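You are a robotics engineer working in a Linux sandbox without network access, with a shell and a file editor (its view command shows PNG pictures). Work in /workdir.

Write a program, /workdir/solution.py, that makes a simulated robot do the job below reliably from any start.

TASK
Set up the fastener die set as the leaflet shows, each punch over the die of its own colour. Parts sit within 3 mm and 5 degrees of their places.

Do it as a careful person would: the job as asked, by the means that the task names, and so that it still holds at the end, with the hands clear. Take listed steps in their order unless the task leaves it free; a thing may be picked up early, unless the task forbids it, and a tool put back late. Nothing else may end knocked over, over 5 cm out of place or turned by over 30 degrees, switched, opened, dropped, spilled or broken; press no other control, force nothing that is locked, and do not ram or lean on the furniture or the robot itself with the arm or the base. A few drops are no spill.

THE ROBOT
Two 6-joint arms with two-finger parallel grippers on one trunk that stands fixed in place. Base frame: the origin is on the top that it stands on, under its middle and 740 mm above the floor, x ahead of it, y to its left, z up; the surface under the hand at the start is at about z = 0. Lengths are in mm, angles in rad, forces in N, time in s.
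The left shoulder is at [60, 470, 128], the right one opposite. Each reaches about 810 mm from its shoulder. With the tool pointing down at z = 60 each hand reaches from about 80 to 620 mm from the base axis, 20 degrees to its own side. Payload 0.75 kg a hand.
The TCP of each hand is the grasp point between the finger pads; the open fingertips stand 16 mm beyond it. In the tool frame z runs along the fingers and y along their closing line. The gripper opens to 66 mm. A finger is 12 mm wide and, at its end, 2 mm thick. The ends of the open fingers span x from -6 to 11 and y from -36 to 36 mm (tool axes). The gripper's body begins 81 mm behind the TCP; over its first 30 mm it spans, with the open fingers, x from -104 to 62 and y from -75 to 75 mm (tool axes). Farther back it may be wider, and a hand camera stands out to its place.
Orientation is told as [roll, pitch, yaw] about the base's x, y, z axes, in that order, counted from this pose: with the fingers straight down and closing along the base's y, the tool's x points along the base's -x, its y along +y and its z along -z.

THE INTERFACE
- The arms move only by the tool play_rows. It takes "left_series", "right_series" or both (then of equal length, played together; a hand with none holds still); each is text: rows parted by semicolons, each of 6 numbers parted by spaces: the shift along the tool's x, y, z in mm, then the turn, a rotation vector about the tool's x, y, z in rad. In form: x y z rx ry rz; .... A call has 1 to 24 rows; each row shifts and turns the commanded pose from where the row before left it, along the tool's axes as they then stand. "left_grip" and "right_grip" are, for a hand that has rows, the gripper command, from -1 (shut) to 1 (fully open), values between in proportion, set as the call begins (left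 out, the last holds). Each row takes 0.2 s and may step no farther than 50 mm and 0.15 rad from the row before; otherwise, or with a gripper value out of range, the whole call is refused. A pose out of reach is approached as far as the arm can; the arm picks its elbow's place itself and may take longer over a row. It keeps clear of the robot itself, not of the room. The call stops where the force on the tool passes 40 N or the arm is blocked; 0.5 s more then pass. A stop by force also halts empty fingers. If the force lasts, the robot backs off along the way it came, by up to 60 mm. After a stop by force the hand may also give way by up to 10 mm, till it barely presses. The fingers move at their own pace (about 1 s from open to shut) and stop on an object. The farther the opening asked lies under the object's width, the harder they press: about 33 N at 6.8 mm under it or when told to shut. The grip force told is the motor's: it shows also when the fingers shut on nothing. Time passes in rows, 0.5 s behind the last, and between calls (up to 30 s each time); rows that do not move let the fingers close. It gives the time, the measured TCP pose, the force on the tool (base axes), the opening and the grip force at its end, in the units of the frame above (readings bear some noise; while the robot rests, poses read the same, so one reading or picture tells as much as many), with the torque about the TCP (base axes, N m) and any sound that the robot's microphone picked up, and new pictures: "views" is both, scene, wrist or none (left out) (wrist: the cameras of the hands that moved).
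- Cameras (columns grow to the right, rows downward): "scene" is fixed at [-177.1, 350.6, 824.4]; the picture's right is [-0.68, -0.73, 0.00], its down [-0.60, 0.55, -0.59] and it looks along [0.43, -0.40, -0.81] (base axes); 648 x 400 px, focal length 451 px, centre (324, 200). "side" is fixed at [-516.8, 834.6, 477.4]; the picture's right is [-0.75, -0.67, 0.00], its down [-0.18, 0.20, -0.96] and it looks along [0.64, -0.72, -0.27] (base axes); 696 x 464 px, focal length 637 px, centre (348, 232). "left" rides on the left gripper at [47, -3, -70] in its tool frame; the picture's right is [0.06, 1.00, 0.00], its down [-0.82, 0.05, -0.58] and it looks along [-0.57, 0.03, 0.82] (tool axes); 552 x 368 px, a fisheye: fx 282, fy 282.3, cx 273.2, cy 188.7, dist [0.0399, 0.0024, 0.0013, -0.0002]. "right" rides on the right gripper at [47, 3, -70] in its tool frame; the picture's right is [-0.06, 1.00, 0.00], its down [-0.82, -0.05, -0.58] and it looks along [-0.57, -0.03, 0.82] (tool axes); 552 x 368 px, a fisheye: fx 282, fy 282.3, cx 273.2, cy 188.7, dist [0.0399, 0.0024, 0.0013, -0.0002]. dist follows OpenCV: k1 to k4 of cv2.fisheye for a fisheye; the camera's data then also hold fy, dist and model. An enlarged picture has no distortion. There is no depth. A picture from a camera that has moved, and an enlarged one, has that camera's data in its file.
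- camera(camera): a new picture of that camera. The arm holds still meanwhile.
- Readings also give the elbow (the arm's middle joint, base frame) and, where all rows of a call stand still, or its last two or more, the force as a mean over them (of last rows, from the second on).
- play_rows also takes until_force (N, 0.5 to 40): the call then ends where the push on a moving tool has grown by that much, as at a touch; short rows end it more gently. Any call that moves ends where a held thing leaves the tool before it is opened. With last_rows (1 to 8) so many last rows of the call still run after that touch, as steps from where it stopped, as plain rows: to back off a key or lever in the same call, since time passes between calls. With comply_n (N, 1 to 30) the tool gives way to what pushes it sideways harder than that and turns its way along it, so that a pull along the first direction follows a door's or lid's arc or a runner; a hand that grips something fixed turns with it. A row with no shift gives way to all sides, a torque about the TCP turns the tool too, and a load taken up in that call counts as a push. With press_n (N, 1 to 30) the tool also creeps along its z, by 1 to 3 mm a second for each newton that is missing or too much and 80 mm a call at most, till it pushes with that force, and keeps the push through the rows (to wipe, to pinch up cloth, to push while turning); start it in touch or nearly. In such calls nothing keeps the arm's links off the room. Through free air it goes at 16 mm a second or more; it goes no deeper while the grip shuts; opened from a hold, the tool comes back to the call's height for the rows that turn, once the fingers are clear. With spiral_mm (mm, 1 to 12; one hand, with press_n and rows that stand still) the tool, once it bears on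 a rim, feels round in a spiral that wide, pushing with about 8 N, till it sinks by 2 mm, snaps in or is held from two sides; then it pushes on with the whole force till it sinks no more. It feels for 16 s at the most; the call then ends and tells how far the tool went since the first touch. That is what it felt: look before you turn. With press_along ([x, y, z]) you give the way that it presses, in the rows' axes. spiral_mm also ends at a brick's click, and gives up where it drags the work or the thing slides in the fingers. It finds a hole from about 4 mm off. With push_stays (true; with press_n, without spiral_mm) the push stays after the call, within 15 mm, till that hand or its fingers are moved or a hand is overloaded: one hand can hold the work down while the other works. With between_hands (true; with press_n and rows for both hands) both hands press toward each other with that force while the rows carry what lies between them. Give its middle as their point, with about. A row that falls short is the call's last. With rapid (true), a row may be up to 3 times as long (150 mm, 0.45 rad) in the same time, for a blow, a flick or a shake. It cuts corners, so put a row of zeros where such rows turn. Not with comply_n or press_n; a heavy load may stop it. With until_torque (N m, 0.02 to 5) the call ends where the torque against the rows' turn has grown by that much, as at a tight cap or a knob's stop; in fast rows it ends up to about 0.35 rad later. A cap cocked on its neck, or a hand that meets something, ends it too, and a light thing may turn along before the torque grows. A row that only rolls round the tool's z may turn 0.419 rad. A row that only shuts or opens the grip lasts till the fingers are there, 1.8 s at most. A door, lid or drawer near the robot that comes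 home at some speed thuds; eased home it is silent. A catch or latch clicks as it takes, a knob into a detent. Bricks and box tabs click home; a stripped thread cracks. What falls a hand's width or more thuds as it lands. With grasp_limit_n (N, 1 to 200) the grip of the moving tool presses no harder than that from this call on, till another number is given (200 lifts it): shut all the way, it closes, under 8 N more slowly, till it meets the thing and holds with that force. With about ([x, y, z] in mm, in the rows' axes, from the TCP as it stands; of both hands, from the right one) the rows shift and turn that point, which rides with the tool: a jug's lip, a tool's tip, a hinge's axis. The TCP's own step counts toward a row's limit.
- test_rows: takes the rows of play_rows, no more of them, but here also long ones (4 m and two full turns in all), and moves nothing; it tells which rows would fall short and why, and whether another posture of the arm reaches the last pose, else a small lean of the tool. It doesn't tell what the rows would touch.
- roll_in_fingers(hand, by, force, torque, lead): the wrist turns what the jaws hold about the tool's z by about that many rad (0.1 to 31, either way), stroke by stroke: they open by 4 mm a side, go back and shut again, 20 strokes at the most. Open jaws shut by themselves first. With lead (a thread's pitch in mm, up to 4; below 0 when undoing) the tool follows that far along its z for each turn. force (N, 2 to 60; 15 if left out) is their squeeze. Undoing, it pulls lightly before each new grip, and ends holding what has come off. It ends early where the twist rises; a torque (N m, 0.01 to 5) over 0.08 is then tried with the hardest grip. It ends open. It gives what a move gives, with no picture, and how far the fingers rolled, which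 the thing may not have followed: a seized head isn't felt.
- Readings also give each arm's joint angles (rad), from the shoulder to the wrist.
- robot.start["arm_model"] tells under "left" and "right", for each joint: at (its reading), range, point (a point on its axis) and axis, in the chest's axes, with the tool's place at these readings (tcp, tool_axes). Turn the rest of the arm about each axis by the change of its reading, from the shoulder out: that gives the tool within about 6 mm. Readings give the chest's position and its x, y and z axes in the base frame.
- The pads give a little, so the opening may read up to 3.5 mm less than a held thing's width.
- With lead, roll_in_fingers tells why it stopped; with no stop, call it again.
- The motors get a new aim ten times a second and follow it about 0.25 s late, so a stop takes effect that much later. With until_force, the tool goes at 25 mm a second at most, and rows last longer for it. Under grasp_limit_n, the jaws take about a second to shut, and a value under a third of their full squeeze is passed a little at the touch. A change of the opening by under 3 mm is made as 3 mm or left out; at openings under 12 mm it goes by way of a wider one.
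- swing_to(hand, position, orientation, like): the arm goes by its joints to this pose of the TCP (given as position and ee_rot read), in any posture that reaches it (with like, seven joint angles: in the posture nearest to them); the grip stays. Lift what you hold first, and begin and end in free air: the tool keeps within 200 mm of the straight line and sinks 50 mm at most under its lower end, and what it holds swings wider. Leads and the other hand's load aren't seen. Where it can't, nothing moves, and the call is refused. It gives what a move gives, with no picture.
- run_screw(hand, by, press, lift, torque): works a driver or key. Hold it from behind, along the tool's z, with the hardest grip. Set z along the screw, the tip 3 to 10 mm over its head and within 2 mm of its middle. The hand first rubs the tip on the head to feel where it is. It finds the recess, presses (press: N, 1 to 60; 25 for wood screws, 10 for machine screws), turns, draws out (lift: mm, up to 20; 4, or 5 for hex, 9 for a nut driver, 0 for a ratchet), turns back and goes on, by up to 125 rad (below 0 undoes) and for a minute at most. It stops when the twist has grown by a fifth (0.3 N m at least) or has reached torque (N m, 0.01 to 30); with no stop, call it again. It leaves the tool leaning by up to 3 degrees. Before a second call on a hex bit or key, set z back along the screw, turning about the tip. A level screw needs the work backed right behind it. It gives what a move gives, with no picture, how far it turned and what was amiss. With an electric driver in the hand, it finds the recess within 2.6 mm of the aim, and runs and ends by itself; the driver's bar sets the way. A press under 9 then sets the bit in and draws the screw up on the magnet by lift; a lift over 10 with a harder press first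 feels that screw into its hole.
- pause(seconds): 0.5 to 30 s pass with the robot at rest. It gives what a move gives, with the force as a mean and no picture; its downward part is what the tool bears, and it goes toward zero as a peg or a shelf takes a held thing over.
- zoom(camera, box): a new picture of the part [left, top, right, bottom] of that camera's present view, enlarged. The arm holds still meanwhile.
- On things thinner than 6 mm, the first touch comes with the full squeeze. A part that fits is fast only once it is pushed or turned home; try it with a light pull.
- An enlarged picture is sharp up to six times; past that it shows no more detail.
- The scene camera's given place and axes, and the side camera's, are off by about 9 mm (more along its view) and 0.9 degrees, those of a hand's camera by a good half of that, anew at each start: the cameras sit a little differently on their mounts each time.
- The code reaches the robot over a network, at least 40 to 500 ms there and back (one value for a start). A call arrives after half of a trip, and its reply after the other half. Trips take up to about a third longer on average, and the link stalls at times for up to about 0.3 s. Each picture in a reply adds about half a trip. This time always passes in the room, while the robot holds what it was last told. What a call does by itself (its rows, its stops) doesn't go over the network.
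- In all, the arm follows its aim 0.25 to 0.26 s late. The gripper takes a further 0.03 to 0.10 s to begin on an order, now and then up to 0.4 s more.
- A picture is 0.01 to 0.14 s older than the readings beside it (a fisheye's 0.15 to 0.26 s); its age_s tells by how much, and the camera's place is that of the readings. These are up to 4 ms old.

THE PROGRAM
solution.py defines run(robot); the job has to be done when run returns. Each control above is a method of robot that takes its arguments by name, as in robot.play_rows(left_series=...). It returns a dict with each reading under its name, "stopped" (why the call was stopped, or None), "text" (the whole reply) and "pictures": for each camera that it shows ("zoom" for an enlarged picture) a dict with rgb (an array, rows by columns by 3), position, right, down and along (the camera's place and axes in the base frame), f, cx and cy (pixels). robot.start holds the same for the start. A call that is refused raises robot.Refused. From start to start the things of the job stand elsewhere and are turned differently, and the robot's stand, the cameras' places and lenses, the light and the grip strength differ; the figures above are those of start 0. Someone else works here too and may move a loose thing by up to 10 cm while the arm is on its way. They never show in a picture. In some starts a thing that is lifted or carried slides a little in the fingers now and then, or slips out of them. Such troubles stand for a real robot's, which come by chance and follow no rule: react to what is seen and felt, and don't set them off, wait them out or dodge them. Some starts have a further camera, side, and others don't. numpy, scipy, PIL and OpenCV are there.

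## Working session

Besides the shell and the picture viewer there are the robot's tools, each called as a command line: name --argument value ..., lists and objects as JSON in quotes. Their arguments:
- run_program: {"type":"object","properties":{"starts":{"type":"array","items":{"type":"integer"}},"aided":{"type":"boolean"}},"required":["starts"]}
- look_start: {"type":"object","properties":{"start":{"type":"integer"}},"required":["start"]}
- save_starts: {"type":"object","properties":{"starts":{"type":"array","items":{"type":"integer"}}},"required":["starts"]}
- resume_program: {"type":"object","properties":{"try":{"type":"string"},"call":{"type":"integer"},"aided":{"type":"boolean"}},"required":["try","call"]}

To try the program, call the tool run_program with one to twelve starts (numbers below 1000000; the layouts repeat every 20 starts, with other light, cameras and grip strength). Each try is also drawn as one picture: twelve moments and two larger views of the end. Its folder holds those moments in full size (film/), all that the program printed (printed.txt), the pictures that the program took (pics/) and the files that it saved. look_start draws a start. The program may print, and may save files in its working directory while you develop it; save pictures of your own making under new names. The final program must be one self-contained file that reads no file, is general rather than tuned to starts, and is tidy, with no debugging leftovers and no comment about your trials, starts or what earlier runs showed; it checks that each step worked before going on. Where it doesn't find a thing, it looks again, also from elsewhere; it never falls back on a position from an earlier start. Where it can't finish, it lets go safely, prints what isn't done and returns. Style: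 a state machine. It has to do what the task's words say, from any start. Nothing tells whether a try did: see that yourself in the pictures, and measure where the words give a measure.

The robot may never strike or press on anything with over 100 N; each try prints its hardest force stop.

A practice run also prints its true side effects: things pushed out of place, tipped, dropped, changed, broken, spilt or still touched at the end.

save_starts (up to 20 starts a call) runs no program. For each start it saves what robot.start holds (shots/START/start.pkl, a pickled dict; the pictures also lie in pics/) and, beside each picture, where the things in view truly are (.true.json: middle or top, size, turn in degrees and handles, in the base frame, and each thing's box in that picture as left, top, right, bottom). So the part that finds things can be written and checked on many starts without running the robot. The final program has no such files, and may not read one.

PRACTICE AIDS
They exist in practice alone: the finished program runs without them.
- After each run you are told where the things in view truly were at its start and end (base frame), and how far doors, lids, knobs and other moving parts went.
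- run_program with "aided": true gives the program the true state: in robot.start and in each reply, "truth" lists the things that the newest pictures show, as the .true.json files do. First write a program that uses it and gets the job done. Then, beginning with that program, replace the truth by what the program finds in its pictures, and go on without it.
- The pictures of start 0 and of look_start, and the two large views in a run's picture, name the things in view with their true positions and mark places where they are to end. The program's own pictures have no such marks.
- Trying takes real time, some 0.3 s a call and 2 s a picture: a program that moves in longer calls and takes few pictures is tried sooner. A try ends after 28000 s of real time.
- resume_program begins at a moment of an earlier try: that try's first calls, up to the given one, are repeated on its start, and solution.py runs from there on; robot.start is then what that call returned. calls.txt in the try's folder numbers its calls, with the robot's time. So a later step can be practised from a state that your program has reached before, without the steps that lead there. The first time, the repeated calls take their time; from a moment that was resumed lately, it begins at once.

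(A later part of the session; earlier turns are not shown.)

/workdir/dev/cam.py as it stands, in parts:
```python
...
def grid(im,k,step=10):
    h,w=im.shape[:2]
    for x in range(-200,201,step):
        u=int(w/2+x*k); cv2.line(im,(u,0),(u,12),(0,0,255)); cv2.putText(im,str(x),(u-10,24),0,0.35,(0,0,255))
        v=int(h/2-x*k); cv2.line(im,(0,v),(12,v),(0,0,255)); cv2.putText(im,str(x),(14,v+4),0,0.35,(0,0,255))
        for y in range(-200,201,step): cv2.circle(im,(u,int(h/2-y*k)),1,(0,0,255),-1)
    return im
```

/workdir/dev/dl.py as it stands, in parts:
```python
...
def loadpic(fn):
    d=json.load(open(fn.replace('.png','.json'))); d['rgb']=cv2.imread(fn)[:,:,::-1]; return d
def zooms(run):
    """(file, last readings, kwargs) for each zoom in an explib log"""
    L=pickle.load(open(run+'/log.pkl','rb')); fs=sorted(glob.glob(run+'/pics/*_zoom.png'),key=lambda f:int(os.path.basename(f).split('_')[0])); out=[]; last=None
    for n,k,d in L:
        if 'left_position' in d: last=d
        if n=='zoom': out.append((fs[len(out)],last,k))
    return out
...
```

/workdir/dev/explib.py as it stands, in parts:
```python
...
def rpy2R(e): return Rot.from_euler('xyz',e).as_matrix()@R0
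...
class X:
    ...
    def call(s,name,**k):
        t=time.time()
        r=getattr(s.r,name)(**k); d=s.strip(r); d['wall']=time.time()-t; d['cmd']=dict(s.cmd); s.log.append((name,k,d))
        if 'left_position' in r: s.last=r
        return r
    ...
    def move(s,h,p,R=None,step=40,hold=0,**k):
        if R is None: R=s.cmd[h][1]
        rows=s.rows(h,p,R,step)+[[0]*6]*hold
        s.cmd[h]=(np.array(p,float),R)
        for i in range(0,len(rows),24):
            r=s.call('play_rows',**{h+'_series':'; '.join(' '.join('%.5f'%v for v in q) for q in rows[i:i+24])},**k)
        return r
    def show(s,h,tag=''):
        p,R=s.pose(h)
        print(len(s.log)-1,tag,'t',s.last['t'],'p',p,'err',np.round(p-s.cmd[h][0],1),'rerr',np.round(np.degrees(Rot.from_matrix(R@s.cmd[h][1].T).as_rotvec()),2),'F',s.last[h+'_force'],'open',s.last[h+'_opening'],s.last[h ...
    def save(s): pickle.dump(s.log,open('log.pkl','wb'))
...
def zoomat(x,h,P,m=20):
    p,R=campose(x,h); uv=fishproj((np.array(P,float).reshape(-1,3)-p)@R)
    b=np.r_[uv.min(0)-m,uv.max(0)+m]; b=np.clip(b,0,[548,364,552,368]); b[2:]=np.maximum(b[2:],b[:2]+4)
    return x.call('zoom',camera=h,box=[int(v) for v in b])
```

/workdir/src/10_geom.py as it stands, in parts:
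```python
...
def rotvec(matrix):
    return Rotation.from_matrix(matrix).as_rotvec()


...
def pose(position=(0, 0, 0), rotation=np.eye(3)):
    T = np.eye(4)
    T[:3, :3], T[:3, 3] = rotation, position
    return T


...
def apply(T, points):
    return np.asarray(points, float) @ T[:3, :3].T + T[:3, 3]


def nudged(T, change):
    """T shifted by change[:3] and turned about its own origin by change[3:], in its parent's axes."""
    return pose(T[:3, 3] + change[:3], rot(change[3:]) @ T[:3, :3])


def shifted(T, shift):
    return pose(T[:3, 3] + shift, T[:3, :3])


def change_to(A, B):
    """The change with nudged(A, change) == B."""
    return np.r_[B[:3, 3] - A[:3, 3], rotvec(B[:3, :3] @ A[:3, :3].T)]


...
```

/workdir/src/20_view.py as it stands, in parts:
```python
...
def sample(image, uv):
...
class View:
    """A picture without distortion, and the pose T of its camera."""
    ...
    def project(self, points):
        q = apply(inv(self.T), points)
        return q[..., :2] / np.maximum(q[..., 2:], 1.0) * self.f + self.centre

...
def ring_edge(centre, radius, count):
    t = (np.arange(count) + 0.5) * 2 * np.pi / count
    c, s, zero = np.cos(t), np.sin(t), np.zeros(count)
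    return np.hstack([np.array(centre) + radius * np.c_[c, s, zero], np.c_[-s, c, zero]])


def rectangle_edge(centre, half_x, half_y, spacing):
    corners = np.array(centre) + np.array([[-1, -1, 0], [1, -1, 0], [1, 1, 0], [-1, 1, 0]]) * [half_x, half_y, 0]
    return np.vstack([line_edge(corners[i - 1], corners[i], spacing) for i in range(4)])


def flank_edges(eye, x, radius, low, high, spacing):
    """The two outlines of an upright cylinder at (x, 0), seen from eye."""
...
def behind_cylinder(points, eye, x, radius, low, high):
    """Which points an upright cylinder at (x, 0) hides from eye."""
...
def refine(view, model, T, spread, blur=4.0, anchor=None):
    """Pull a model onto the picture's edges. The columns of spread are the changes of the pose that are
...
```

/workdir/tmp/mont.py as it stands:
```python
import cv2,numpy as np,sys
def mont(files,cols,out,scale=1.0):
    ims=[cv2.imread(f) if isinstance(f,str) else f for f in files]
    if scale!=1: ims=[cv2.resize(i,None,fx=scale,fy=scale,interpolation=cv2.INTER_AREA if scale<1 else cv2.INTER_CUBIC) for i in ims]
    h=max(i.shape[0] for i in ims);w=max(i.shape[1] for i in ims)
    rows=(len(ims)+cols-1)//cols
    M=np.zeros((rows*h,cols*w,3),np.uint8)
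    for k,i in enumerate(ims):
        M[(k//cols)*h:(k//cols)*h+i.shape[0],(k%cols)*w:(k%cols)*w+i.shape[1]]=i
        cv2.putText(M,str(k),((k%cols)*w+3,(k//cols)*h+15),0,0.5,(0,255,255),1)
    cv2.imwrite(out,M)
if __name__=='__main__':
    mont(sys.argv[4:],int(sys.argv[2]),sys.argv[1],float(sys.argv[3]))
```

```bash
cd /workdir; cat > src/30_models.py <<'E'
# ---------------------------------------------------------------- the die set

# The die base's frame: x from the SNAP socket to the RIVET socket, y away from the labels, z up from the table.
SOCKET_X = {"snap": -34.0, "eyelet": 0.0, "rivet": 34.0}
POST_X = (-68.0, 68.0)
SOCKET_FLOOR, BASE_TOP, POST_TOP, POST_RADIUS = 12.0, 22.0, 95.0, 5.9


def base_edges(eye):
    flange = rectangle_edge((0, 0, 11.5), 111.75, 35.8, 6)
    edges = [flange[(np.abs(flange[:, 0]) > 90) | (flange[:, 1] * eye[1] > 34 * 34)],
             rectangle_edge((0, 0, BASE_TOP), 87.8, 33.9, 6)]
    for x in SOCKET_X.values():
        edges += [ring_edge((x, 0, BASE_TOP - 1), 10.75, 24), rectangle_edge((x, -25, BASE_TOP + 0.55), 15, 4.55, 4)]
    for x in POST_X:
        edges += [flank_edges(eye, x, POST_RADIUS, BASE_TOP, POST_TOP - 5, 6), ring_edge((x, 0, POST_TOP), 4.25, 14)]
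    edges += [ring_edge((x, y, 13), 4.3, 8) for x in (-100, 100) for y in (-22, 22)]
    edges = np.vstack(edges)
    for x in POST_X:
        edges = edges[~behind_cylinder(edges[:, :3], eye, x, POST_RADIUS - 0.3, BASE_TOP, POST_TOP - 2)]
    return edges


E
cat > tmp/a.py <<'E'
exec(open('dev/dl.py').read())
out=pickle.load(open('tmp/fits.pkl','rb'))
for s in out:
    for r in out[s]:
        f=refine(View(loadpic(r['fn'])),base_edges,r['fit'],[10,10,10,.05,.05,.05],3); r.update(fit=f.T,sup=f.support,w=f.weight)
pickle.dump(out,open('tmp/fits.pkl','wb'))
E
python3 tmp/a.py
cat > tmp/b.py <<'E'
exec(open('dev/dl.py').read())
from scipy.optimize import least_squares
out=pickle.load(open('tmp/fits.pkl','rb'))
B=pose((260,-10,0),rot([0,0,-np.pi/2]))
def fk(q,sg,frames=False):
    T=pose((60,-470*sg,128),rot(EZ*sg*q[0])); F=[T]
    T=T@pose((0,0,0),rot(EY*q[1])); F.append(T)
    T=T@pose((59.55,0,300),rot(EY*q[2])); F.append(T)
    T=T@pose((0,0,200),rot(EZ*sg*q[3])); F.append(T)
    T=T@pose((0,0,100),rot(EY*q[4])); F.append(T)
    T=T@pose((0,0,199.7),rot(EZ*sg*q[5])); F.append(T)
    return F if frames else T
R0=np.diag([-1.,1,-1])
def getdata(s,h):
    sg=1 if h=='right' else -1; D=[]
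    for r in out[s]:
        if r['h']!=h: continue
        l=r['last']; q=np.delete(l[h+'_joint angles'],2); Tt=pose(l[h+'_position'],Rotation.from_euler('xyz',l[h+'_ee_rot']).as_matrix()@R0)
        D.append(dict(q=q,tool=Tt,cam=r['T'],true=B@inv(r['fit'])@r['T'],sup=r['sup'],w=r['w'],fit=r['fit'],F=l[h+'_force'],M=l[h+'_torque']))
    return sg,D
if __name__=='__main__':
  for s in out:
    for h in('right','left'):
        sg,D=getdata(s,h)
        e=np.array([change_to(fk(d['q'],sg),d['tool']) for d in D])
        M=[inv(d['tool'])@d['cam'] for d in D]
        print(s,h,'fk',abs(e).max(0)*[1,1,1,57,57,57],'mount',np.mean([m[:3,3] for m in M],0),np.mean([rotvec(m[:3,:3]) for m in M],0).round(4).tolist())
        e=np.array([change_to(d['tool'],d['true']@inv(m)) for d,m in zip(D,M)])*[1,1,1,57.3,57.3,57.3]
        print('   err mean',e[:36].mean(0),'std',e[:36].std(0),'\n   local std',e[36:].std(0))
        if s==0 and h=='right':
            for d,x in list(zip(D,e))[:14]+list(zip(D,e))[36:]: print(d['q'],x,round(d['sup'],2))
E
python3 tmp/b.py
```

```text
0 right fk [0.8  0.59 0.73 0.18 0.14 0.17] mount [ 47.35   3.3  -69.97] [-0.4693, -0.4981, 1.5754]
   err mean [-0.2  -3.61  5.69  0.83  2.29 -2.78] std [2.31 2.64 1.19 0.29 0.25 0.33] 
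   local std [0.13 0.16 0.13 0.04 0.03 0.04]
[ 0.92  0.13  1.66  0.24  1.23 -1.38] [ 2.68  2.1   8.34  0.66  2.44 -3.04] 0.72
[1.16 0.14 1.39 0.04 1.58 1.06] [-0.65 -5.25  5.91  0.78  2.51 -2.61] 0.73
[1.23 0.21 1.28 0.02 1.64 0.08] [ 2.09 -2.73  5.7   0.49  2.42 -2.54] 0.81
[ 1.42 -0.15  2.2  -0.71  0.85  1.8 ] [-1.78 -9.53  1.17  1.32  2.53 -3.55] 0.76
[ 1.06  0.58  0.72  0.01  1.87 -0.23] [ 3.02 -1.88  6.11  0.67  2.1  -2.16] 0.75
[1.16 0.24 1.55 0.02 1.37 1.12] [-1.16 -4.87  6.    0.83  2.18 -3.19] 0.69
[1.2  0.52 1.01 0.09 1.74 1.01] [ 0.57 -4.83  6.96  0.49  2.15 -2.58] 0.73
[ 1.13  0.55  0.87 -0.    1.72  1.25] [-0.46 -5.74  6.05  0.88  2.42 -2.37] 0.82
[1.16 0.46 0.89 0.   1.73 1.56] [-2.03 -6.1   5.8   0.89  2.48 -2.26] 0.84
[0.69 0.07 1.7  0.25 1.4  0.17] [ 2.34 -3.04  6.87  1.22  2.15 -2.96] 0.72
[ 0.88  0.5   1.    0.01  1.64 -0.37] [ 2.91 -1.24  5.9   1.09  2.09 -2.57] 0.6
[1.07 0.41 0.95 0.06 1.86 1.84] [-3.12 -4.39  6.57  0.82  2.02 -2.31] 0.75
[ 1.49  0.26  1.46 -0.41  1.41  0.83] [-0.42 -5.76  3.81  0.81  2.41 -3.04] 0.82
[ 0.92  0.11  1.41  0.08  1.6  -0.21] [ 2.32 -1.41  6.02  0.97  2.29 -2.58] 0.75
[ 1.16  0.56  1.05  0.    1.53 -0.41] [ 2.93 -0.89  5.64  0.62  2.26 -2.85] 0.72
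[ 1.16  0.57  1.04  0.    1.53 -0.41] [ 2.79 -1.04  5.77  0.65  2.26 -2.85] 0.72
[ 1.16  0.58  1.03  0.    1.53 -0.42] [ 2.78 -0.91  5.85  0.68  2.24 -2.86] 0.71
[ 1.16  0.58  1.03  0.    1.53 -0.42] [ 2.82 -0.92  5.78  0.65  2.24 -2.87] 0.71
[ 1.16  0.58  1.03  0.    1.53 -0.41] [ 2.86 -0.95  5.53  0.62  2.27 -2.84] 0.72
[ 1.16  0.58  1.04  0.    1.53 -0.41] [ 2.74 -0.88  5.74  0.59  2.26 -2.86] 0.72
[ 1.17  0.58  1.05  0.    1.52 -0.41] [ 2.74 -0.84  5.94  0.58  2.25 -2.88] 0.72
[ 1.17  0.58  1.06  0.    1.52 -0.4 ] [ 3.02 -0.95  5.71  0.6   2.28 -2.9 ] 0.71
[ 1.18  0.57  1.07  0.    1.51 -0.39] [ 2.8  -0.71  6.07  0.58  2.3  -2.9 ] 0.72
[ 1.18  0.57  1.07  0.    1.51 -0.39] [ 2.78 -0.75  6.07  0.58  2.31 -2.9 ] 0.72
[ 1.18  0.57  1.07  0.    1.52 -0.39] [ 2.74 -0.7   5.68  0.48  2.28 -2.9 ] 0.71
[ 1.17  0.57  1.06  0.    1.52 -0.4 ] [ 2.5  -0.71  5.88  0.56  2.24 -2.87] 0.71
[ 1.17  0.57  1.04  0.    1.53 -0.4 ] [ 2.84 -0.93  5.82  0.58  2.31 -2.82] 0.72
[ 1.17  0.58  1.02  0.    1.54 -0.4 ] [ 2.77 -0.98  5.59  0.6   2.29 -2.84] 0.71
[ 1.17  0.6   0.99  0.    1.55 -0.4 ] [ 2.8  -1.04  5.94  0.59  2.3  -2.8 ] 0.72
[ 1.17  0.6   1.    0.    1.54 -0.4 ] [ 2.74 -0.91  5.96  0.56  2.26 -2.82] 0.72
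[ 1.17  0.6   1.02  0.    1.53 -0.4 ] [ 2.93 -1.03  5.79  0.6   2.28 -2.86] 0.71
[ 1.17  0.59  1.04  0.    1.52 -0.4 ] [ 3.01 -1.02  5.79  0.64  2.25 -2.89] 0.72
[ 1.17  0.58  1.06  0.    1.52 -0.4 ] [ 2.83 -0.83  5.58  0.59  2.22 -2.92] 0.71
[ 1.17  0.57  1.08  0.    1.51 -0.41] [ 2.88 -0.73  5.83  0.54  2.27 -2.92] 0.73
[ 1.17  0.56  1.1   0.    1.5  -0.41] [ 2.85 -0.72  5.9   0.59  2.27 -2.92] 0.74
[ 1.16  0.56  1.1   0.    1.5  -0.41] [ 2.73 -0.8   5.72  0.56  2.28 -2.95] 0.74
[ 1.16  0.56  1.08  0.    1.51 -0.41] [ 2.71 -1.19  5.72  0.62  2.26 -2.9 ] 0.72
[ 1.16  0.56  1.06  0.    1.52 -0.41] [ 2.68 -0.68  5.84  0.58  2.27 -2.88] 0.72
[ 1.16  0.56  1.04  0.    1.54 -0.41] [ 2.91 -0.98  5.69  0.63  2.27 -2.84] 0.72
[ 1.16  0.56  1.02  0.    1.56 -0.41] [ 2.58 -1.07  5.8   0.62  2.25 -2.78] 0.73
[ 1.16  0.56  1.    0.    1.58 -0.41] [ 2.88 -0.89  5.77  0.68  2.3  -2.74] 0.73
[ 1.16  0.56  1.01  0.    1.56 -0.41] [ 2.84 -1.31  5.59  0.66  2.32 -2.74] 0.72
[ 1.16  0.56  1.03  0.    1.54 -0.41] [ 2.76 -1.08  5.96  0.64  2.28 -2.82] 0.72
[ 1.16  0.56  1.04  0.    1.52 -0.41] [ 2.74 -0.86  5.62  0.59  2.29 -2.84] 0.72
[ 1.16  0.56  1.06  0.    1.5  -0.41] [ 2.74 -0.96  5.66  0.62  2.31 -2.86] 0.72
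[ 1.16  0.56  1.07  0.    1.49 -0.41] [ 2.7  -0.96  5.92  0.58  2.28 -2.89] 0.69
[ 1.16  0.57  1.09  0.    1.48 -0.41] [ 3.   -0.88  5.59  0.61  2.32 -2.94] 0.73
[ 1.16  0.57  1.08  0.    1.49 -0.41] [ 3.   -0.81  5.59  0.62  2.29 -2.94] 0.72
[ 1.16  0.57  1.08  0.    1.5  -0.41] [ 2.73 -0.93  5.81  0.58  2.27 -2.94] 0.72
[ 1.16  0.57  1.06  0.    1.52 -0.41] [ 2.65 -0.65  5.84  0.58  2.24 -2.88] 0.72
[ 1.16  0.57  1.05 -0.    1.52 -0.42] [ 2.65 -0.54  5.8   0.55  2.23 -2.88] 0.72
[ 1.16  0.57  1.05 -0.    1.53 -0.43] [ 2.55 -0.88  5.8   0.65  2.25 -2.88] 0.73
[ 1.16  0.57  1.05 -0.    1.53 -0.46] [ 2.48 -0.53  5.84  0.57  2.21 -2.85] 0.69
[ 1.16  0.57  1.05 -0.    1.53 -0.45] [ 2.84 -0.74  5.72  0.62  2.23 -2.88] 0.73
[ 1.16  0.57  1.05 -0.    1.53 -0.43] [ 2.74 -0.79  5.55  0.6   2.23 -2.86] 0.72
[ 1.16  0.57  1.05 -0.    1.53 -0.41] [ 2.73 -0.88  5.65  0.59  2.24 -2.85] 0.72
[ 1.16  0.57  1.05 -0.    1.53 -0.39] [ 2.76 -1.01  5.75  0.58  2.28 -2.85] 0.71
[ 1.16  0.57  1.05 -0.    1.53 -0.37] [ 2.92 -1.2   5.68  0.6   2.29 -2.84] 0.72
[ 1.16  0.57  1.05 -0.    1.53 -0.35] [ 2.89 -1.2   5.79  0.62  2.29 -2.84] 0.73
[ 1.16  0.57  1.05 -0.    1.53 -0.35] [ 2.97 -1.14  5.77  0.6   2.28 -2.85] 0.73
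[ 1.17  0.57  1.05 -0.    1.53 -0.38] [ 2.87 -0.91  5.91  0.6   2.29 -2.85] 0.7
[ 1.17  0.57  1.05 -0.    1.53 -0.4 ] [ 2.53 -0.88  5.83  0.6   2.25 -2.86] 0.72
0 left fk [0.83 0.53 0.81 0.18 0.12 0.19] mount [ 46.92  -3.17 -70.42] [-0.4895, -0.4616, 1.4604]
   err mean [ 3.07 -4.02  0.4   0.58 -2.02  3.21] std [2.18 3.06 1.49 1.02 0.75 0.47] 
   local std [0.17 0.15 0.17 0.03 0.04 0.05]
20 right fk [0.49 0.53 0.8  0.18 0.13 0.19] mount [ 47.35   3.3  -69.96] [-0.4683, -0.4989, 1.5752]
   err mean [-1.59  0.08 -5.25  1.11  2.45 -2.6 ] std [1.73 1.38 0.95 0.43 0.33 0.3 ] 
   local std [0.12 0.14 0.16 0.05 0.02 0.04]
20 left fk [0.91 0.64 0.73 0.19 0.19 0.14] mount [ 46.67  -3.15 -70.57] [-0.4906, -0.4618, 1.4609]
   err mean [-2.16  1.6  -0.79  0.73 -2.12  2.8 ] std [5.06 3.23 1.47 0.89 0.66 0.43] 
   local std [0.18 0.17 0.13 0.03 0.04 0.06]
40 right fk [0.72 0.61 0.96 0.23 0.13 0.13] mount [ 47.35   3.27 -69.94] [-0.4685, -0.4982, 1.5747]
   err mean [-1.22 -1.76  2.84  0.73  2.47 -3.34] std [0.87 1.34 1.08 0.34 0.38 0.33] 
   local std [0.11 0.12 0.11 0.04 0.03 0.04]
40 left fk [0.66 0.55 0.74 0.2  0.16 0.2 ] mount [ 46.66  -3.17 -70.59] [-0.4908, -0.4618, 1.46]
   err mean [-2.09 -3.86  0.58  0.6  -2.27  2.29] std [1.5  2.98 1.08 0.76 0.64 0.41] 
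   local std [0.13 0.15 0.11 0.03 0.05 0.05]
```

```bash
cd /workdir; cat > tmp/c.py <<'E'
__name__='x'
exec(open('tmp/b.py').read())
def grav(q,sg):
    F=fk(q,sg,True); ax=[F[i][:3,2 if i in(0,3,5) else 1]*(sg if i in(0,3,5) else 1) for i in range(6)]
    ms=[(1,0.8,(20,0,200)),(2,0.35,(0,0,100)),(3,0.4,(0,0,50)),(4,0.12,(0,0,45)),(5,0.6,(-10,0,-100))]
    return np.array([sum(ax[j]@np.cross(apply(F[i],c)-F[j][:3,3],-9.81*m*EZ) for i,m,c in ms if i>=j) for j in range(6)])/1000
G=dict(off=[.03]*6,camp=[4]*3,camr=[.007]*3,wp=[4]*3,wr=[.02]*3,comp=[0,.01,.01,.03,.03,.03],gain=[.02]*6,tw=[.04]*3,len=[3]*3,back=[.01]*6,sin=[.02]*12)
def run(s,h,use,verbose=False):
    sg,D=getdata(s,h); D=D[:37]
    for d in D: d['g']=grav(d['q'],sg); d['M']=inv(fk(d['q'],sg))@d['cam']
    def un(x):
        P={k:np.zeros(len(v)) for k,v in G.items()}; i=0
        for k in use: P[k]=x[i:i+len(G[k])]*G[k]; i+=len(G[k])
        return P
    def err(x):
        P=un(x); E=[]
        for d in D:
            q=d['q']; F=fk(q+P['off']+P['comp']*d['g']+P['gain']*(q-[1,.3,1.2,0,1.5,0])+P['back']*np.tanh(d['g']/.05)+P['sin'][:6]*np.sin(q)+P['sin'][6:]*np.cos(q),sg,True); T=F[-1]
            T=shifted(T,P['len'][0]*F[1][:3,2]+P['len'][1]*F[2][:3,2])
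            T=nudged(T,np.r_[0,0,0,P['tw']])
            S=pose((60,-470*sg,128))
            C=S@pose(P['wp'],rot(P['wr']))@inv(S)@T@pose(P['camp'])@d['M']@pose((0,0,0),rot(P['camr']))
            m=inv(d['M']); E.append(change_to(C@m,d['true']@m))
        return np.array(E)*[1,1,1,57.3,57.3,57.3]
    n=sum(len(G[k]) for k in use)
    o=least_squares(lambda x:np.r_[(err(x)/[.3,.3,.3,.08,.08,.08]).ravel(),x],np.zeros(n),loss='soft_l1',f_scale=2,max_nfev=8)
    e=err(o.x); print(s,h,use,np.sqrt((e**2).mean(0)))
    if verbose: print('    ',{k:(v*(1 if k in('camp','wp','len') else 57.3)).round(2).tolist() for k,v in un(o.x).items() if k in use})
    return D,e
if len(sys.argv)<2:
  b=['off','camp','camr']
  for use in (b,b+['comp'],b+['wp','wr'],b+['tw'],b+['comp','wp','wr'],b+['comp','gain'],b+['comp','back'],b+['comp','tw'],list(G)):
    for h in('right','left'): run(0,h,use,True)
E
python3 tmp/c.py
```

```text
0 right ['off', 'camp', 'camr'] [1.52 1.63 1.16 0.24 0.4  0.06]
     {'off': [-1.01, -0.76, -0.0, 2.14, 0.63, 1.62], 'camp': [-0.06, -1.89, -0.97], 'camr': [0.06, -0.03, 0.11]}
0 left ['off', 'camp', 'camr'] [0.57 1.07 0.5  0.33 0.2  0.11]
     {'off': [0.98, 0.3, -0.26, -2.27, -0.37, 4.09], 'camp': [-3.78, 0.32, -0.92], 'camr': [-0.02, 0.16, -0.16]}
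0 right ['off', 'camp', 'camr', 'comp'] [1.76 1.79 1.21 0.16 0.83 0.46]
     {'off': [-0.88, -0.45, 0.04, 1.62, 0.47, 1.33], 'camp': [0.03, -1.47, -0.65], 'camr': [0.05, -0.03, 0.08], 'comp': [-0.0, -0.02, 0.01, 0.11, -0.02, 0.0]}
0 left ['off', 'camp', 'camr', 'comp'] [0.54 0.51 0.59 0.29 0.18 0.35]
     {'off': [1.1, 0.29, -0.13, -2.4, -0.52, 4.47], 'camp': [-4.64, 1.22, -1.75], 'camr': [0.02, 0.1, -0.23], 'comp': [0.0, 0.01, -0.02, -0.12, 0.14, 0.01]}
0 right ['off', 'camp', 'camr', 'wp', 'wr'] [1.73 2.18 0.86 0.18 0.19 0.22]
     {'off': [-0.67, -0.43, 0.08, 1.78, 0.59, 1.48], 'camp': [0.14, -1.37, -0.77], 'camr': [0.05, -0.04, 0.08], 'wp': [-0.6, -0.16, 0.64], 'wr': [0.4, 0.39, -0.3]}
0 left ['off', 'camp', 'camr', 'wp', 'wr'] [1.01 0.55 0.6  0.3  0.21 0.13]
     {'off': [0.3, 0.29, -0.21, -1.79, -0.41, 3.55], 'camp': [-4.44, 1.0, -0.8], 'camr': [0.02, 0.09, -0.18], 'wp': [-1.27, -1.29, 0.18], 'wr': [0.23, -0.52, -0.13]}
0 right ['off', 'camp', 'camr', 'tw'] [1.03 0.95 0.69 0.19 0.15 0.13]
     {'off': [-0.48, -0.58, -0.05, 1.23, 0.45, 0.9], 'camp': [-0.55, -3.01, -1.08], 'camr': [0.03, -0.04, 0.06], 'tw': [0.19, 1.26, -1.3]}
0 left ['off', 'camp', 'camr', 'tw'] [0.48 0.37 0.47 0.05 0.08 0.05]
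     {'off': [1.02, 0.34, 0.13, -2.27, -0.78, 3.73], 'camp': [-4.86, 1.53, -3.41], 'camr': [0.2, -0.24, -0.34], 'tw': [0.21, -0.33, 0.43]}
0 right ['off', 'camp', 'camr', 'comp', 'wp', 'wr'] [2.2  2.23 1.38 0.25 1.38 1.4 ]
     {'off': [-0.44, -0.24, 0.08, 0.87, 0.28, 0.69], 'camp': [0.08, -0.78, -0.32], 'camr': [0.02, -0.02, 0.04], 'wp': [-0.27, -0.26, 0.26], 'wr': [0.22, 0.19, -0.19], 'comp': [-0.0, -0.06, 0.03, 0.06, -0.01, 0.0]}
0 left ['off', 'camp', 'camr', 'comp', 'wp', 'wr'] [0.29 0.59 0.3  0.08 0.07 0.06]
     {'off': [0.52, 0.43, 0.08, -2.37, -0.72, 3.79], 'camp': [-4.65, 1.16, -2.55], 'camr': [0.16, -0.15, -0.37], 'wp': [-1.36, -1.47, 0.54], 'wr': [-0.12, -0.35, -0.23], 'comp': [-0.0, -0.0, 0.07, 0.22, 0.23, 0.01]}
0 right ['off', 'camp', 'camr', 'comp', 'gain'] [2.01 2.15 1.55 0.23 1.58 1.16]
     {'off': [-0.64, -0.33, 0.08, 0.97, 0.33, 0.81], 'camp': [0.08, -0.99, -0.39], 'camr': [0.03, -0.02, 0.05], 'comp': [-0.0, -0.1, 0.03, 0.07, -0.01, 0.0], 'gain': [-0.0, 0.1, -0.06, -0.03, 0.02, 0.22]}
0 left ['off', 'camp', 'camr', 'comp', 'gain'] [0.69 0.63 0.54 0.33 0.19 0.48]
     {'off': [0.93, 0.13, -0.16, -2.3, -0.35, 4.49], 'camp': [-4.28, 0.63, -1.0], 'camr': [-0.01, 0.14, -0.2], 'comp': [0.0, 0.04, -0.05, -0.14, 0.05, 0.01], 'gain': [0.24, -0.03, 0.19, 0.03, -0.08, -0.21]}
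0 right ['off', 'camp', 'camr', 'comp', 'back'] [1.96 2.15 1.36 0.28 1.59 1.36]
     {'off': [-0.61, -0.29, 0.07, 0.9, 0.29, 0.76], 'camp': [0.07, -0.93, -0.33], 'camr': [0.02, -0.02, 0.05], 'comp': [-0.0, -0.07, 0.02, 0.06, -0.01, 0.0], 'back': [-0.0, -0.03, 0.01, 0.05, -0.01, 0.0]}
0 left ['off', 'camp', 'camr', 'comp', 'back'] [0.5  0.52 0.58 0.3  0.18 0.32]
     {'off': [1.12, 0.27, -0.13, -2.39, -0.53, 4.46], 'camp': [-4.49, 1.28, -1.59], 'camr': [0.03, 0.12, -0.22], 'comp': [0.0, 0.01, -0.03, -0.01, 0.1, 0.01], 'back': [0.0, 0.03, -0.01, -0.06, 0.06, 0.02]}
0 right ['off', 'camp', 'camr', 'comp', 'tw'] [1.58 1.62 0.98 0.19 0.71 0.17]
     {'off': [-0.6, -0.44, 0.03, 1.27, 0.56, 0.85], 'camp': [-0.15, -1.7, -0.78], 'camr': [0.04, -0.02, 0.06], 'comp': [0.0, -0.03, 0.0, 0.1, -0.01, 0.0], 'tw': [0.25, 1.84, -1.36]}
0 left ['off', 'camp', 'camr', 'comp', 'tw'] [0.49 0.34 0.4  0.08 0.08 0.06]
     {'off': [0.91, 0.65, 1.16, -2.01, -0.84, 4.03], 'camp': [-4.73, 1.53, -4.44], 'camr': [0.27, -0.22, -0.33], 'comp': [-0.0, -0.03, -0.29, -0.72, -0.03, 0.08], 'tw': [0.22, -0.61, 0.01]}
0 right ['off', 'camp', 'camr', 'wp', 'wr', 'comp', 'gain', 'tw', 'len', 'back', 'sin'] [2.2  2.46 1.75 0.26 0.68 0.63]
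     {'off': [-0.34, -0.21, 0.07, 0.59, 0.27, 0.5], 'camp': [0.05, -0.58, -0.29], 'camr': [0.02, -0.01, 0.03], 'wp': [-0.18, -0.19, 0.24], 'wr': [0.17, 0.12, -0.15], 'comp': [-0.0, -0.08, 0.02, 0.04, -0.0, 0.0], 'gain': [0.0, 0.04, -0.02, -0.02, 0.01, 0.14], 'tw': [0.15, 0.85, -0.84], 'len': [0.12, -0.12, -0.0], 'back': [0.0, -0.02, 0.01, 0.04, -0.01, 0.0], 'sin': [-0.13, 0.01, 0.01, -0.02, 0.12, 0.08, -0.08, -0.1, 0.03, 0.26, -0.01, 0.1]}
0 left ['off', 'camp', 'camr', 'wp', 'wr', 'comp', 'gain', 'tw', 'len', 'back', 'sin'] [0.28 0.28 0.25 0.16 0.13 0.06]
     {'off': [0.57, 0.36, 0.45, -2.13, -0.66, 4.57], 'camp': [-4.87, 1.66, -4.2], 'camr': [0.26, -0.2, -0.45], 'wp': [-1.09, -1.95, -1.41], 'wr': [0.03, -0.4, -0.25], 'comp': [-0.0, -0.09, -0.0, -0.34, -0.34, 0.08], 'gain': [-0.04, 0.26, -0.08, -0.0, -0.11, 0.01], 'tw': [0.09, -0.14, -0.76], 'len': [-0.27, 1.13, -0.0], 'back': [-0.0, 0.04, 0.05, -0.02, -0.1, 0.16], 'sin': [-0.04, 0.27, 0.07, -0.01, -0.02, -0.03, -0.13, 0.16, 0.16, -0.03, 0.21, -0.03]}
```

```bash
cd /workdir; python3 - <<'E'
s=open('tmp/c.py').read()
a=s.index("    o=least_squares"); b=s.index("    e=err(o.x)")
s=s[:a]+'''    class o: x=np.zeros(n)
    f=lambda x:(err(x)/[.3,.3,.3,.08,.08,.08]).ravel()
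    for it in range(6):
        r=f(o.x)
        if it<2: J=np.array([(f(o.x+1e-3*c)-r)/1e-3 for c in np.eye(n)]).T
        w=1/(1+(r/3)**2) if it>1 else np.ones(len(r))
        o.x=o.x-np.linalg.solve(J.T@(J*w[:,None])+np.eye(n),J.T@(w*r)+o.x)
'''+s[b:]
s=s[:s.index("  for use in (b,")]+'''  for use in (b,b+['comp'],b+['wp','wr'],b+['comp','wp','wr'],b+['comp','back'],list(G)):
    for h in('right','left'): run(0,h,use,False)
  for s in (0,20,40):
    for h in('right','left'): run(s,h,b+['comp','back'],True)
'''
open('tmp/c.py','w').write(s)
E
python3 tmp/c.py
```

```text
0 right ['off', 'camp', 'camr'] [0.43 0.28 0.32 0.06 0.07 0.03]
0 left ['off', 'camp', 'camr'] [0.53 0.38 0.55 0.14 0.11 0.07]
0 right ['off', 'camp', 'camr', 'comp'] [0.41 0.27 0.24 0.06 0.08 0.04]
0 left ['off', 'camp', 'camr', 'comp'] [0.51 0.36 0.53 0.13 0.12 0.07]
0 right ['off', 'camp', 'camr', 'wp', 'wr'] [0.22 0.17 0.21 0.05 0.06 0.03]
0 left ['off', 'camp', 'camr', 'wp', 'wr'] [0.23 0.19 0.26 0.06 0.06 0.04]
0 right ['off', 'camp', 'camr', 'comp', 'wp', 'wr'] [0.22 0.17 0.21 0.05 0.06 0.03]
0 left ['off', 'camp', 'camr', 'comp', 'wp', 'wr'] [0.23 0.19 0.24 0.06 0.06 0.04]
0 right ['off', 'camp', 'camr', 'comp', 'back'] [0.41 0.27 0.24 0.06 0.07 0.04]
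0 left ['off', 'camp', 'camr', 'comp', 'back'] [0.5  0.36 0.53 0.13 0.13 0.06]
0 right ['off', 'camp', 'camr', 'wp', 'wr', 'comp', 'gain', 'tw', 'len', 'back', 'sin'] [0.23 0.15 0.2  0.04 0.06 0.03]
0 left ['off', 'camp', 'camr', 'wp', 'wr', 'comp', 'gain', 'tw', 'len', 'back', 'sin'] [0.22 0.18 0.23 0.05 0.06 0.04]
0 right ['off', 'camp', 'camr', 'comp', 'back'] [0.41 0.27 0.24 0.06 0.07 0.04]
     {'off': [-0.83, -0.31, 0.15, 2.26, 0.41, 1.79], 'camp': [-1.23, -4.12, -4.55], 'camr': [0.17, 0.04, 0.19], 'comp': [0.0, 0.02, -0.03, 0.31, 0.04, -0.01], 'back': [0.0, -0.03, 0.02, 0.01, 0.0, -0.03]}
0 left ['off', 'camp', 'camr', 'comp', 'back'] [0.5  0.36 0.53 0.13 0.13 0.06]
     {'off': [1.13, 0.42, 0.73, -2.54, -0.75, 4.18], 'camp': [-4.66, 1.34, -3.53], 'camr': [0.2, -0.1, -0.36], 'comp': [0.0, -0.01, -0.22, -0.31, 0.48, 0.07], 'back': [0.0, 0.05, 0.08, -0.04, 0.0, 0.11]}
20 right ['off', 'camp', 'camr', 'comp', 'back'] [0.4  0.24 0.25 0.07 0.08 0.04]
     {'off': [-0.85, -0.34, 0.12, 2.32, 0.4, 1.63], 'camp': [-1.19, 0.72, 6.78], 'camr': [0.21, 0.38, 0.39], 'comp': [0.0, 0.02, -0.02, 0.3, 0.0, -0.02], 'back': [0.0, -0.04, 0.01, 0.01, -0.0, -0.05]}
20 left ['off', 'camp', 'camr', 'comp', 'back'] [0.61 0.4  0.5  0.12 0.14 0.05]
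     {'off': [1.11, 0.43, 0.33, -2.49, -0.73, 3.74], 'camp': [6.99, 2.5, -3.33], 'camr': [0.14, 0.08, -0.19], 'comp': [0.0, -0.01, -0.08, -0.3, 0.36, 0.08], 'back': [0.0, 0.05, 0.04, -0.05, -0.02, 0.15]}
40 right ['off', 'camp', 'camr', 'comp', 'back'] [0.4  0.29 0.3  0.07 0.09 0.05]
     {'off': [-0.86, -0.31, 0.16, 2.33, 0.37, 2.34], 'camp': [-1.08, -0.88, -1.72], 'camr': [0.43, -0.14, 0.07], 'comp': [0.0, 0.02, -0.03, 0.27, 0.04, -0.0], 'back': [0.0, -0.04, 0.02, 0.02, -0.01, -0.02]}
40 left ['off', 'camp', 'camr', 'comp', 'back'] [0.62 0.44 0.55 0.14 0.13 0.05]
     {'off': [1.11, 0.48, 0.85, -2.51, -0.76, 3.29], 'camp': [1.85, -3.75, -4.17], 'camr': [-0.18, -0.0, -0.17], 'comp': [0.0, -0.02, -0.25, -0.27, 0.29, 0.01], 'back': [0.0, 0.05, 0.09, -0.05, -0.0, 0.07]}
```

```bash
cd /workdir
cat > tmp/d.py <<'E'
__name__='x'
exec(open('tmp/b.py').read())
def ik(T,q,sg):
    q=q.copy()
    for i in range(4):
        F=fk(q,sg); J=np.array([change_to(F,fk(q+1e-5*c,sg))/1e-5 for c in np.eye(6)]).T
        q+=np.linalg.solve(J,change_to(F,T))
    return q
np.set_printoptions(precision=0,formatter={'float':lambda v:'%5.0f'%v})
for s,h,sg in((0,'right',1),):
    L=pickle.load(open(f'runs/004_start{s}/log.pkl','rb')); prev=None; n=0
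    for i,(nm,k,d) in enumerate(L):
        if nm=='play_rows' and h+'_series' in k:
            q=np.delete(d[h+'_joint angles'],2); qc=ik(pose(*d['cmd'][h]),q,sg); n+=1
            if prev is not None and L[i+1][0]=='pause' and (n<22 or 36<n<74): print((qc-prev)*1000,(qc-q)*1000,(np.delete(L[i+1][2][h+'_joint angles'],2)-q)*1000)
            prev=qc
E
python3 tmp/d.py
```

```text
[  251    10  -289  -197   359  2459] [    7    11   -17     1     9     9] [    0     0     0     0     0     0]
[   69    64  -100   -18    48  -994] [    3     9   -10     6    -3    -7] [    0     0     0     0     0     0]
[  181  -382   930  -721  -784  1704] [    1   -10     7    14    -1   -15] [    0     0     0     0     0     0]
[ -360   757 -1502   710  1023 -2012] [   -3    10   -14    -0     6    -2] [    0     0     0     0     0     0]
[  104  -370   859     8  -504  1363] [    5   -16     8    -1     1     8] [    0     0     0     0     0     0]
[   43   298  -554    73   370  -119] [    4     4    -4     5     0    -1] [    0     0     0     0     0     0]
[  -73    36  -142   -96   -22   238] [   -2     5    -8    -0     2     3] [    0     0    -2     0     0     0]
[   29  -113    38     3     5   313] [    5   -20    13    -1    -5     4] [    0     0     0     0     0     0]
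[ -475  -381   794   243  -320 -1386] [   -2    -7    -4    -7     4     2] [    0     0     0     0     0     0]
[  193   452  -707  -243   236  -551] [    1    12   -14    -4     4    -7] [    0     1     0     0     0     0]
[  196  -120   -33    64   214  2212] [    4   -19     2     2    -3     2] [    0     0     0     0     0     0]
[  408  -153   505  -473  -451 -1019] [   -5   -16     1     6    -3   -14] [    0     0     0     0     0     0]
[ -563  -114   -70   489   210 -1031] [   -1    15   -20     2    10    -3] [    0     0     0     0     0     0]
[  128   158  -114  -100   -39   104] [    4     7    -6    -2    -1     7] [    0     0     0     0     0     0]
[  136  -369   711   -34  -541  1853] [    2    -8     4     4     3     7] [    0     0     0     0     0     0]
[ -131   321  -553    55   464    40] [   -5     8    -6     3     4     5] [   -1     2     0     2     2     0]
[  244   115  -232   -55    72    18] [    3     3     1     0    -8     5] [    0     0     0     0     0     0]
[   72  -351   369  -149  -167 -2545] [   -5    -8     0    13     3   -18] [    0     0     0     0     0     0]
[  -81   521  -474   173   116  -254] [   -8     8    -9    10    -3    -9] [    0     0     0     0     0     0]
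[ -155  -284   443     9  -175  2402] [   -6   -16     8     3    -2     8] [    0     0     0     0     0     0]
[   -5     5    -9     0     4    -5] [   -1     6    -2    -0    -3    -2] [    0     0     0     0     0     0]
[   -5     5    -9     0     4    -5] [   -4     5    -6    -0     0    -0] [    0     0    -2     0     0     0]
[   -5     5    -9     0     4    -5] [   -5     6    -6    -0     1    -1] [    0     0     0     0     0     0]
[    5    -5     9     0    -4     5] [    1     0     5     0    -5     5] [    0     0     0     0     0     0]
[    5    -5     9    -0    -4     5] [    6    -5    12     0    -3     8] [    0     0     2     0     0     0]
[    5    -5     9     0    -4     5] [    6   -10    13     0    -5     8] [    0     0     0     0     0     0]
[    5    -5     9    -0    -4     5] [    6   -15    13    -0    -5     9] [    0     0     0     0     0     0]
[    5    -5     8     0    -3     5] [    8   -20    11     0    -5    10] [    2     0     0     0     0     1]
[    5    -5     8    -0    -3     5] [    5   -20     9    -0    -3     9] [    0     0     2     0     0     0]
[   -5     5    -8     0     3    -5] [   -1   -15    -2    -0     0     3] [    0     0     0     0     0     0]
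[   -5     5    -8     0     3    -5] [   -6   -10    -8     0     1    -2] [    0     0     0     0     0     0]
[   -5     5    -9     0     4    -5] [   -3    -5    -6     0     0    -1] [    0     0     0     0     0     0]
[    2    12   -21    -0     9     2] [   -0     6    -4     0    -0     4] [    0     0     0     0     1     2]
[    2    12   -21    -0     9     2] [    2     5    -4    -0    -1     6] [    0     0     0     0     0     0]
[    2    13   -22     0     9     2] [    4     6    -5     0    -1     8] [    0     0     0     0     0     0]
[   -2   -13    22    -0    -9    -2] [    2    -7    15     0    -6     6] [    0     0     1     0    -1     0]
[   -2   -12    21    -0    -9    -2] [   -0   -19    14    -0    -3     2] [    0     0     4     0    -2     0]
[   -2   -12    21     0    -9    -2] [   -3   -26    15     0    -3    -1] [    0     0     0     0     0     0]
[   -2   -12    20    -0    -8    -2] [   -5   -25    15     0    -4    -1] [    0    -1     2     0    -1     0]
[   -2   -12    20     0    -8    -2] [   -4   -24    13     0    -4    -1] [    0     0     0     0     0     0]
[   -2   -11    19    -0    -8    -2] [   -5   -24    11    -0     1    -1] [    0     0     2     0     0     0]
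[    2    11   -19     0     8     2] [   -0   -12   -10    -0     3     2] [    0     0    -3     0     1     0]
[    2    12   -20     0     8     2] [    2    -1    -8     0     3     4] [    0     0    -2     0     0     0]
[    2    12   -20    -0     8     2] [    4     7   -10    -0     4     6] [    0     0     0     0     0     0]
[   -0    -1   -18     0    19    -0] [    4     5   -10     0     2     6] [    0     0     0     0     0     0]
[    0    -1   -19     0    20     0] [    4     4   -10     0     1     6] [    0     0    -1     0     0     0]
[    0     0   -20    -0    20     0] [    4     4    -8     0     0     6] [    0     0    -2     0     0     0]
[    0    -0    20    -0   -20     0] [    4     4     7    -0    -3     6] [    0     0     2     0     0     0]
[    0     1    19     0   -20     0] [    4     5     5    -0    -2     6] [    0     0     1     0     0     0]
[    0     1    18    -0   -19     0] [    4     6    11    -0    -5     6] [    0     0     3     0    -3     0]
[    0     1    17     0   -19     0] [    4     7     8    -0    -3     6] [    0     0     0     0    -2     0]
[    0     2    17     0   -19    -0] [    4     5    16     0    -7     6] [    0     0     1     0     0     0]
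[    0     2    16    -0   -18     0] [    4     3    20    -0   -11     6] [    0     0     2     0    -2     0]
[    0    -2   -16     0    18    -0] [    4     0     4     0    -2     6] [    0     0     0     0     0     0]
[    0    -2   -17    -0    19     0] [    4    -2    -8     0     2     6] [    0     0     0     0     0     0]
[    0    -1   -17    -0    19     0] [    4    -3    -8    -0     2     6] [    0     0    -2     0     2     0]
```

```bash
cd /workdir; cat > dev/e3.py <<'E'
def run(robot):
    x=X(robot); h='left'
    def side(P,r):
        c=robot.start['pictures']['side']; q=np.array([c['right'],c['down'],c['along']])@(np.array(P)-c['position']); u=q[:2]/q[2]*c['f']+[c['cx'],c['cy']]; k=r*c['f']/q[2]
        x.call('zoom',camera='side',box=[int(max(v,0)) for v in(*(u-k),*(u+k))])
    az=np.arctan2(250-834.6,250+516.8)
    for yaw,g in((az,1),(az,-0.4),(az-np.pi/2,1)):
        x.move(h,[250,250,340],rpy2R([0,0,yaw]),left_grip=g,hold=6)
        side([250,250,385],70); side([250,250,430],120)
    for g in(1,0.4,0,-0.4,-1):
        x.move(h,[250,250,340],left_grip=g,hold=6); x.call('zoom',camera=h,box=[130,80,422,300])
    r=x.call('swing_to',hand=h,position=[300,400,250],orientation=[0,0,0]); x.cmd[h]=(np.array([300.,400,250]),R0); x.show(h)
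    for i in range(30): x.move(h,[300,400,250],hold=(i//10)*3,left_grip=1)
    T={t['name']:np.array(t['centre']) for t in robot.start['truth']}
    for h,ns in(('left',['snap die','eyelet die','rivet die','die spring']),('right',['snap punch','eyelet punch','rivet punch','punch plate'])):
        for n in ns:
            c=T[n]; R=rpy2R([0,0,-0.9 if h=='left' else 0.9]); z=115 if n in('rivet punch','eyelet punch') else 75
            x.move(h,[c[0],c[1],160],R); x.move(h,[c[0],c[1],z],R,hold=3); x.call('pause',seconds=.5)
            zoomat(x,h,[c],50 if 'plate' not in n else 170)
            x.move(h,[c[0],c[1],160],R)
        x.move(h,[300,400 if h=='left' else -400,250],R0)
    h='left'; x.move(h,[300,350,50],R0); x.show(h)
    x.move(h,[300,350,-10],step=5,until_force=6); x.show(h,'until'); print(x.last['text'][:150])
    x.cmd[h]=x.pose(h)
    for i in range(2): x.move(h,x.cmd[h][0]+[0,0,20]); x.show(h)
    x.move(h,x.cmd[h][0]+[0,0,-30]); x.show(h)
    x.move(h,x.cmd[h][0],hold=12,press_n=5); x.show(h,'press')
    x.cmd[h]=x.pose(h)
    x.move(h,x.cmd[h][0],hold=12,press_n=5,spiral_mm=3); x.show(h,'spiral'); print(x.last['text'][:250])
    x.cmd[h]=x.pose(h)
    for i in range(2): x.move(h,x.cmd[h][0]+[0,0,20]); x.show(h)
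    x.save()
E
cat dev/explib.py dev/e3.py > solution.py
```

```text
(no output)
```

run_program --starts '[0]' --aided true

```text
start 0: the program ran to its end; ended at 152 s after 101 calls; force stops 0; side effects: none; picture: runs/005_start0/film.png
truly, at the start (base frame, mm): snap die middle [342.0, 115.0, 12.0], turned -156.0 degrees; snap punch middle [165.0, -182.0, 19.0], turned -144.0 degrees; eyelet die middle [223.0, 204.0, 12.0], turned -29.0 degrees; eyelet punch middle [180.0, -82.0, 19.0], turned 115.0 degrees; rivet die middle [135.0, 195.0, 12.0], turned 144.0 degrees; rivet punch middle [302.0, -43.0, 19.0], turned -101.0 degrees; die spring middle [429.0, -23.0, 20.0], turned -78.0 degrees; die spring middle [375.0, 33.0, 20.0], turned -158.0 degrees; punch plate middle [290.0, -374.0, 7.0], turned 4.0 degrees; punch holder middle [350.0, -240.0, 17.0], turned -90.0 degrees; plate rest middle [250.0, -270.0, 6.0], turned -90.0 degrees; leaflet middle [579.0, -61.0, 133.0], turned -86.0 degrees
truly, at the end (base frame, mm): snap die middle [342.0, 115.0, 12.0], turned -156.0 degrees; snap punch middle [165.0, -182.0, 19.0], turned -144.0 degrees; eyelet die middle [223.0, 204.0, 12.0], turned -29.0 degrees; eyelet punch middle [180.0, -82.0, 19.0], turned 115.0 degrees; rivet die middle [135.0, 195.0, 12.0], turned 144.0 degrees; rivet punch middle [302.0, -43.0, 19.0], turned -101.0 degrees; die spring middle [429.0, -23.0, 20.0], turned -78.0 degrees; die spring middle [375.0, 33.0, 20.0], turned -158.0 degrees; punch plate middle [290.0, -374.0, 7.0], turned 4.0 degrees; plate rest middle [250.0, -270.0, 6.0], turned -90.0 degrees; punch holder middle [350.0, -240.0, 17.0], turned -90.0 degrees
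20  t 25.2 p [300.6 398.1 246.4] err [ 0.6 -1.9 -3.6] rerr [ 0.29  0.57 -0.69] F [5.0, -2.2, 4.2] open 0.0 25.7 None
93  t 124.5 p [299.1 352.6  51.3] err [-0.9  2.6  1.3] rerr [ 0.    0.4  -0.11] F [2.0, -0.6, 3.0] open 66.0 0.0 None
94 until t 127.0 p [299.7 350.6  17.4] err [-0.3  0.6 27.4] rerr [-0.17  0.4   0.  ] F [-0.2, -0.4, 2.8] open 65.8 0.0 stopped in row 9 (left hand): the force on the tool changed by as much as was asked; the commanded pose now lies on the row's line, as far along as the tool got
t: 127.0
left_position: [299.7, 350.6, 17.4]
left_ee_rot: [-0.003, 0.007, 0.0]
left_force: [-0.2, -0.4, 2.8]
left_torque: [-0.14, -0.04, 0.06]
left_op
95  t 127.8 p [295.2 353.5  32.5] err [-4.5  2.9 -4.9] rerr [ 0.34  0.69 -0.12] F [0.0, 1.0, -5.4] open 66.0 0.0 None
96  t 128.6 p [295.7 353.4  51.4] err [-4.   2.8 -6. ] rerr [ 0.34  0.69 -0.12] F [-1.0, 1.2, -5.2] open 66.0 0.1 None
97  t 129.5 p [301.1 350.3  32.6] err [ 1.4 -0.3  5.2] rerr [-0.23 -0.57  0.12] F [3.1, -0.3, 2.6] open 66.0 0.1 None
98 press t 132.7 p [301.5 349.7  17.4] err [  1.8  -0.9 -10. ] rerr [-0.23 -0.69  0.  ] F [2.3, 0.8, 4.6] open 65.9 0.1 None
99 spiral t 149.9 p [301.7 349.6  17.3] err [ 0.2 -0.1 -0.1] rerr [ 0.    0.46 -0.11] F [-7.6, 2.7, 14.2] open 65.6 0.1 None
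t: 149.9
left_position: [301.7, 349.6, 17.3]
left_ee_rot: [-0.007, 0.003, -0.002]
left_force: [-7.6, 2.7, 14.2]
left_mean force: [-1.37, 0.68, 8.18]
left_torque: [-0.66, 0.05, -0.39]
left_opening: 65.6
left_grip_force: 0.1
left_joint angles: [0.456, 
100  t 150.8 p [298.7 353.7  29.2] err [-3.   4.1 -8.1] rerr [0.69 0.92 0.11] F [-0.5, -1.0, -5.0] open 66.0 0.1 None
101  t 151.6 p [299.3 353.7  48.7] err [-2.4  4.1 -8.6] rerr [0.69 1.03 0.11] F [-1.5, -0.3, -4.9] open 66.0 0.0 None
```

```bash
cd /workdir; cat > tmp/a.py <<'E'
exec(open('dev/dl.py').read())
sys.path.insert(0,'dev'); from cam import grid
Z=zooms('runs/005_start0'); R0=np.diag([-1.,1,-1]); ims=[]
for i in (0,2,4,1,5):
    fn,l,k=Z[i]; v=View(loadpic(fn)); T=pose(l['left_position'],Rotation.from_euler('xyz',l['left_ee_rot']).as_matrix()@R0)
    kk=4.5 if i%2==0 else 2.25; zc=40 if i%2==0 else 100
    X,Y=np.meshgrid((np.arange(600)-300)/kk,(np.arange(600)-300)/kk-zc)
    P=np.stack([X*(i>=4),X*(i<4),Y],-1)
    im=sample(v.rgb[:,:,::-1].copy(),v.project(apply(T,P)))
    im=(255*(im/255.)**0.6).astype(np.uint8)
    ims.append(grid(im.copy(),kk,10 if i%2==0 else 20))
mont(ims,3,'tmp/m0.png')
mont([z[0] for z in Z[6:]],5,'tmp/m1.png',0.7)
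L=pickle.load(open('runs/005_start0/log.pkl','rb'))
Q=np.array([l[2]['left_joint angles']+l[2]['left_position'] for l in L[21:51]]); print((Q-Q.mean(0)).std(0)*([1000]*7+[1]*3)); print(((Q[:,[4,5]]-Q[:,[4,5]].mean(0))*1000).round().T)
print(L[99][2]['text'][-500:])
E
python3 tmp/a.py
```

```text
[0. 0. 0. 0. 0. 0. 0. 0. 0. 0.]
[[-0. -0. -0. -0. -0. -0. -0. -0. -0. -0. -0. -0. -0. -0. -0. -0. -0. -0. -0. -0. -0. -0. -0. -0. -0. -0. -0. -0. -0. -0.]
 [ 0.  0.  0.  0.  0.  0.  0.  0.  0.  0.  0.  0.  0.  0.  0.  0.  0.  0.  0.  0.  0.  0.  0.  0.  0.  0.  0.  0.  0.  0.]]
14, 0.011, 0.011]
right_force: [3.4, 1.3, 1.8]
right_mean force: [3.16, 0.64, 2.04]
right_torque: [-0.07, 0.1, -0.01]
right_opening: 66.0
right_grip_force: 0.0
right_joint angles: [0.272, -0.358, 0.0, 1.881, 0.017, 1.627, 0.262]
right_elbow: [12.1, -483.0, 430.1]
left joints allow a turn about the tool's z of: [3.491, -2.618]
the left tool went since the first touch: [0.1, 0.1, -0.1]
chest position: [-0.1, -0.0, 127.8]
chest axes: [[1.0, 0.0, 0.0002], [0.0, 1.0, 0.0002], [-0.0002, -0.0002, 1.0]]
```

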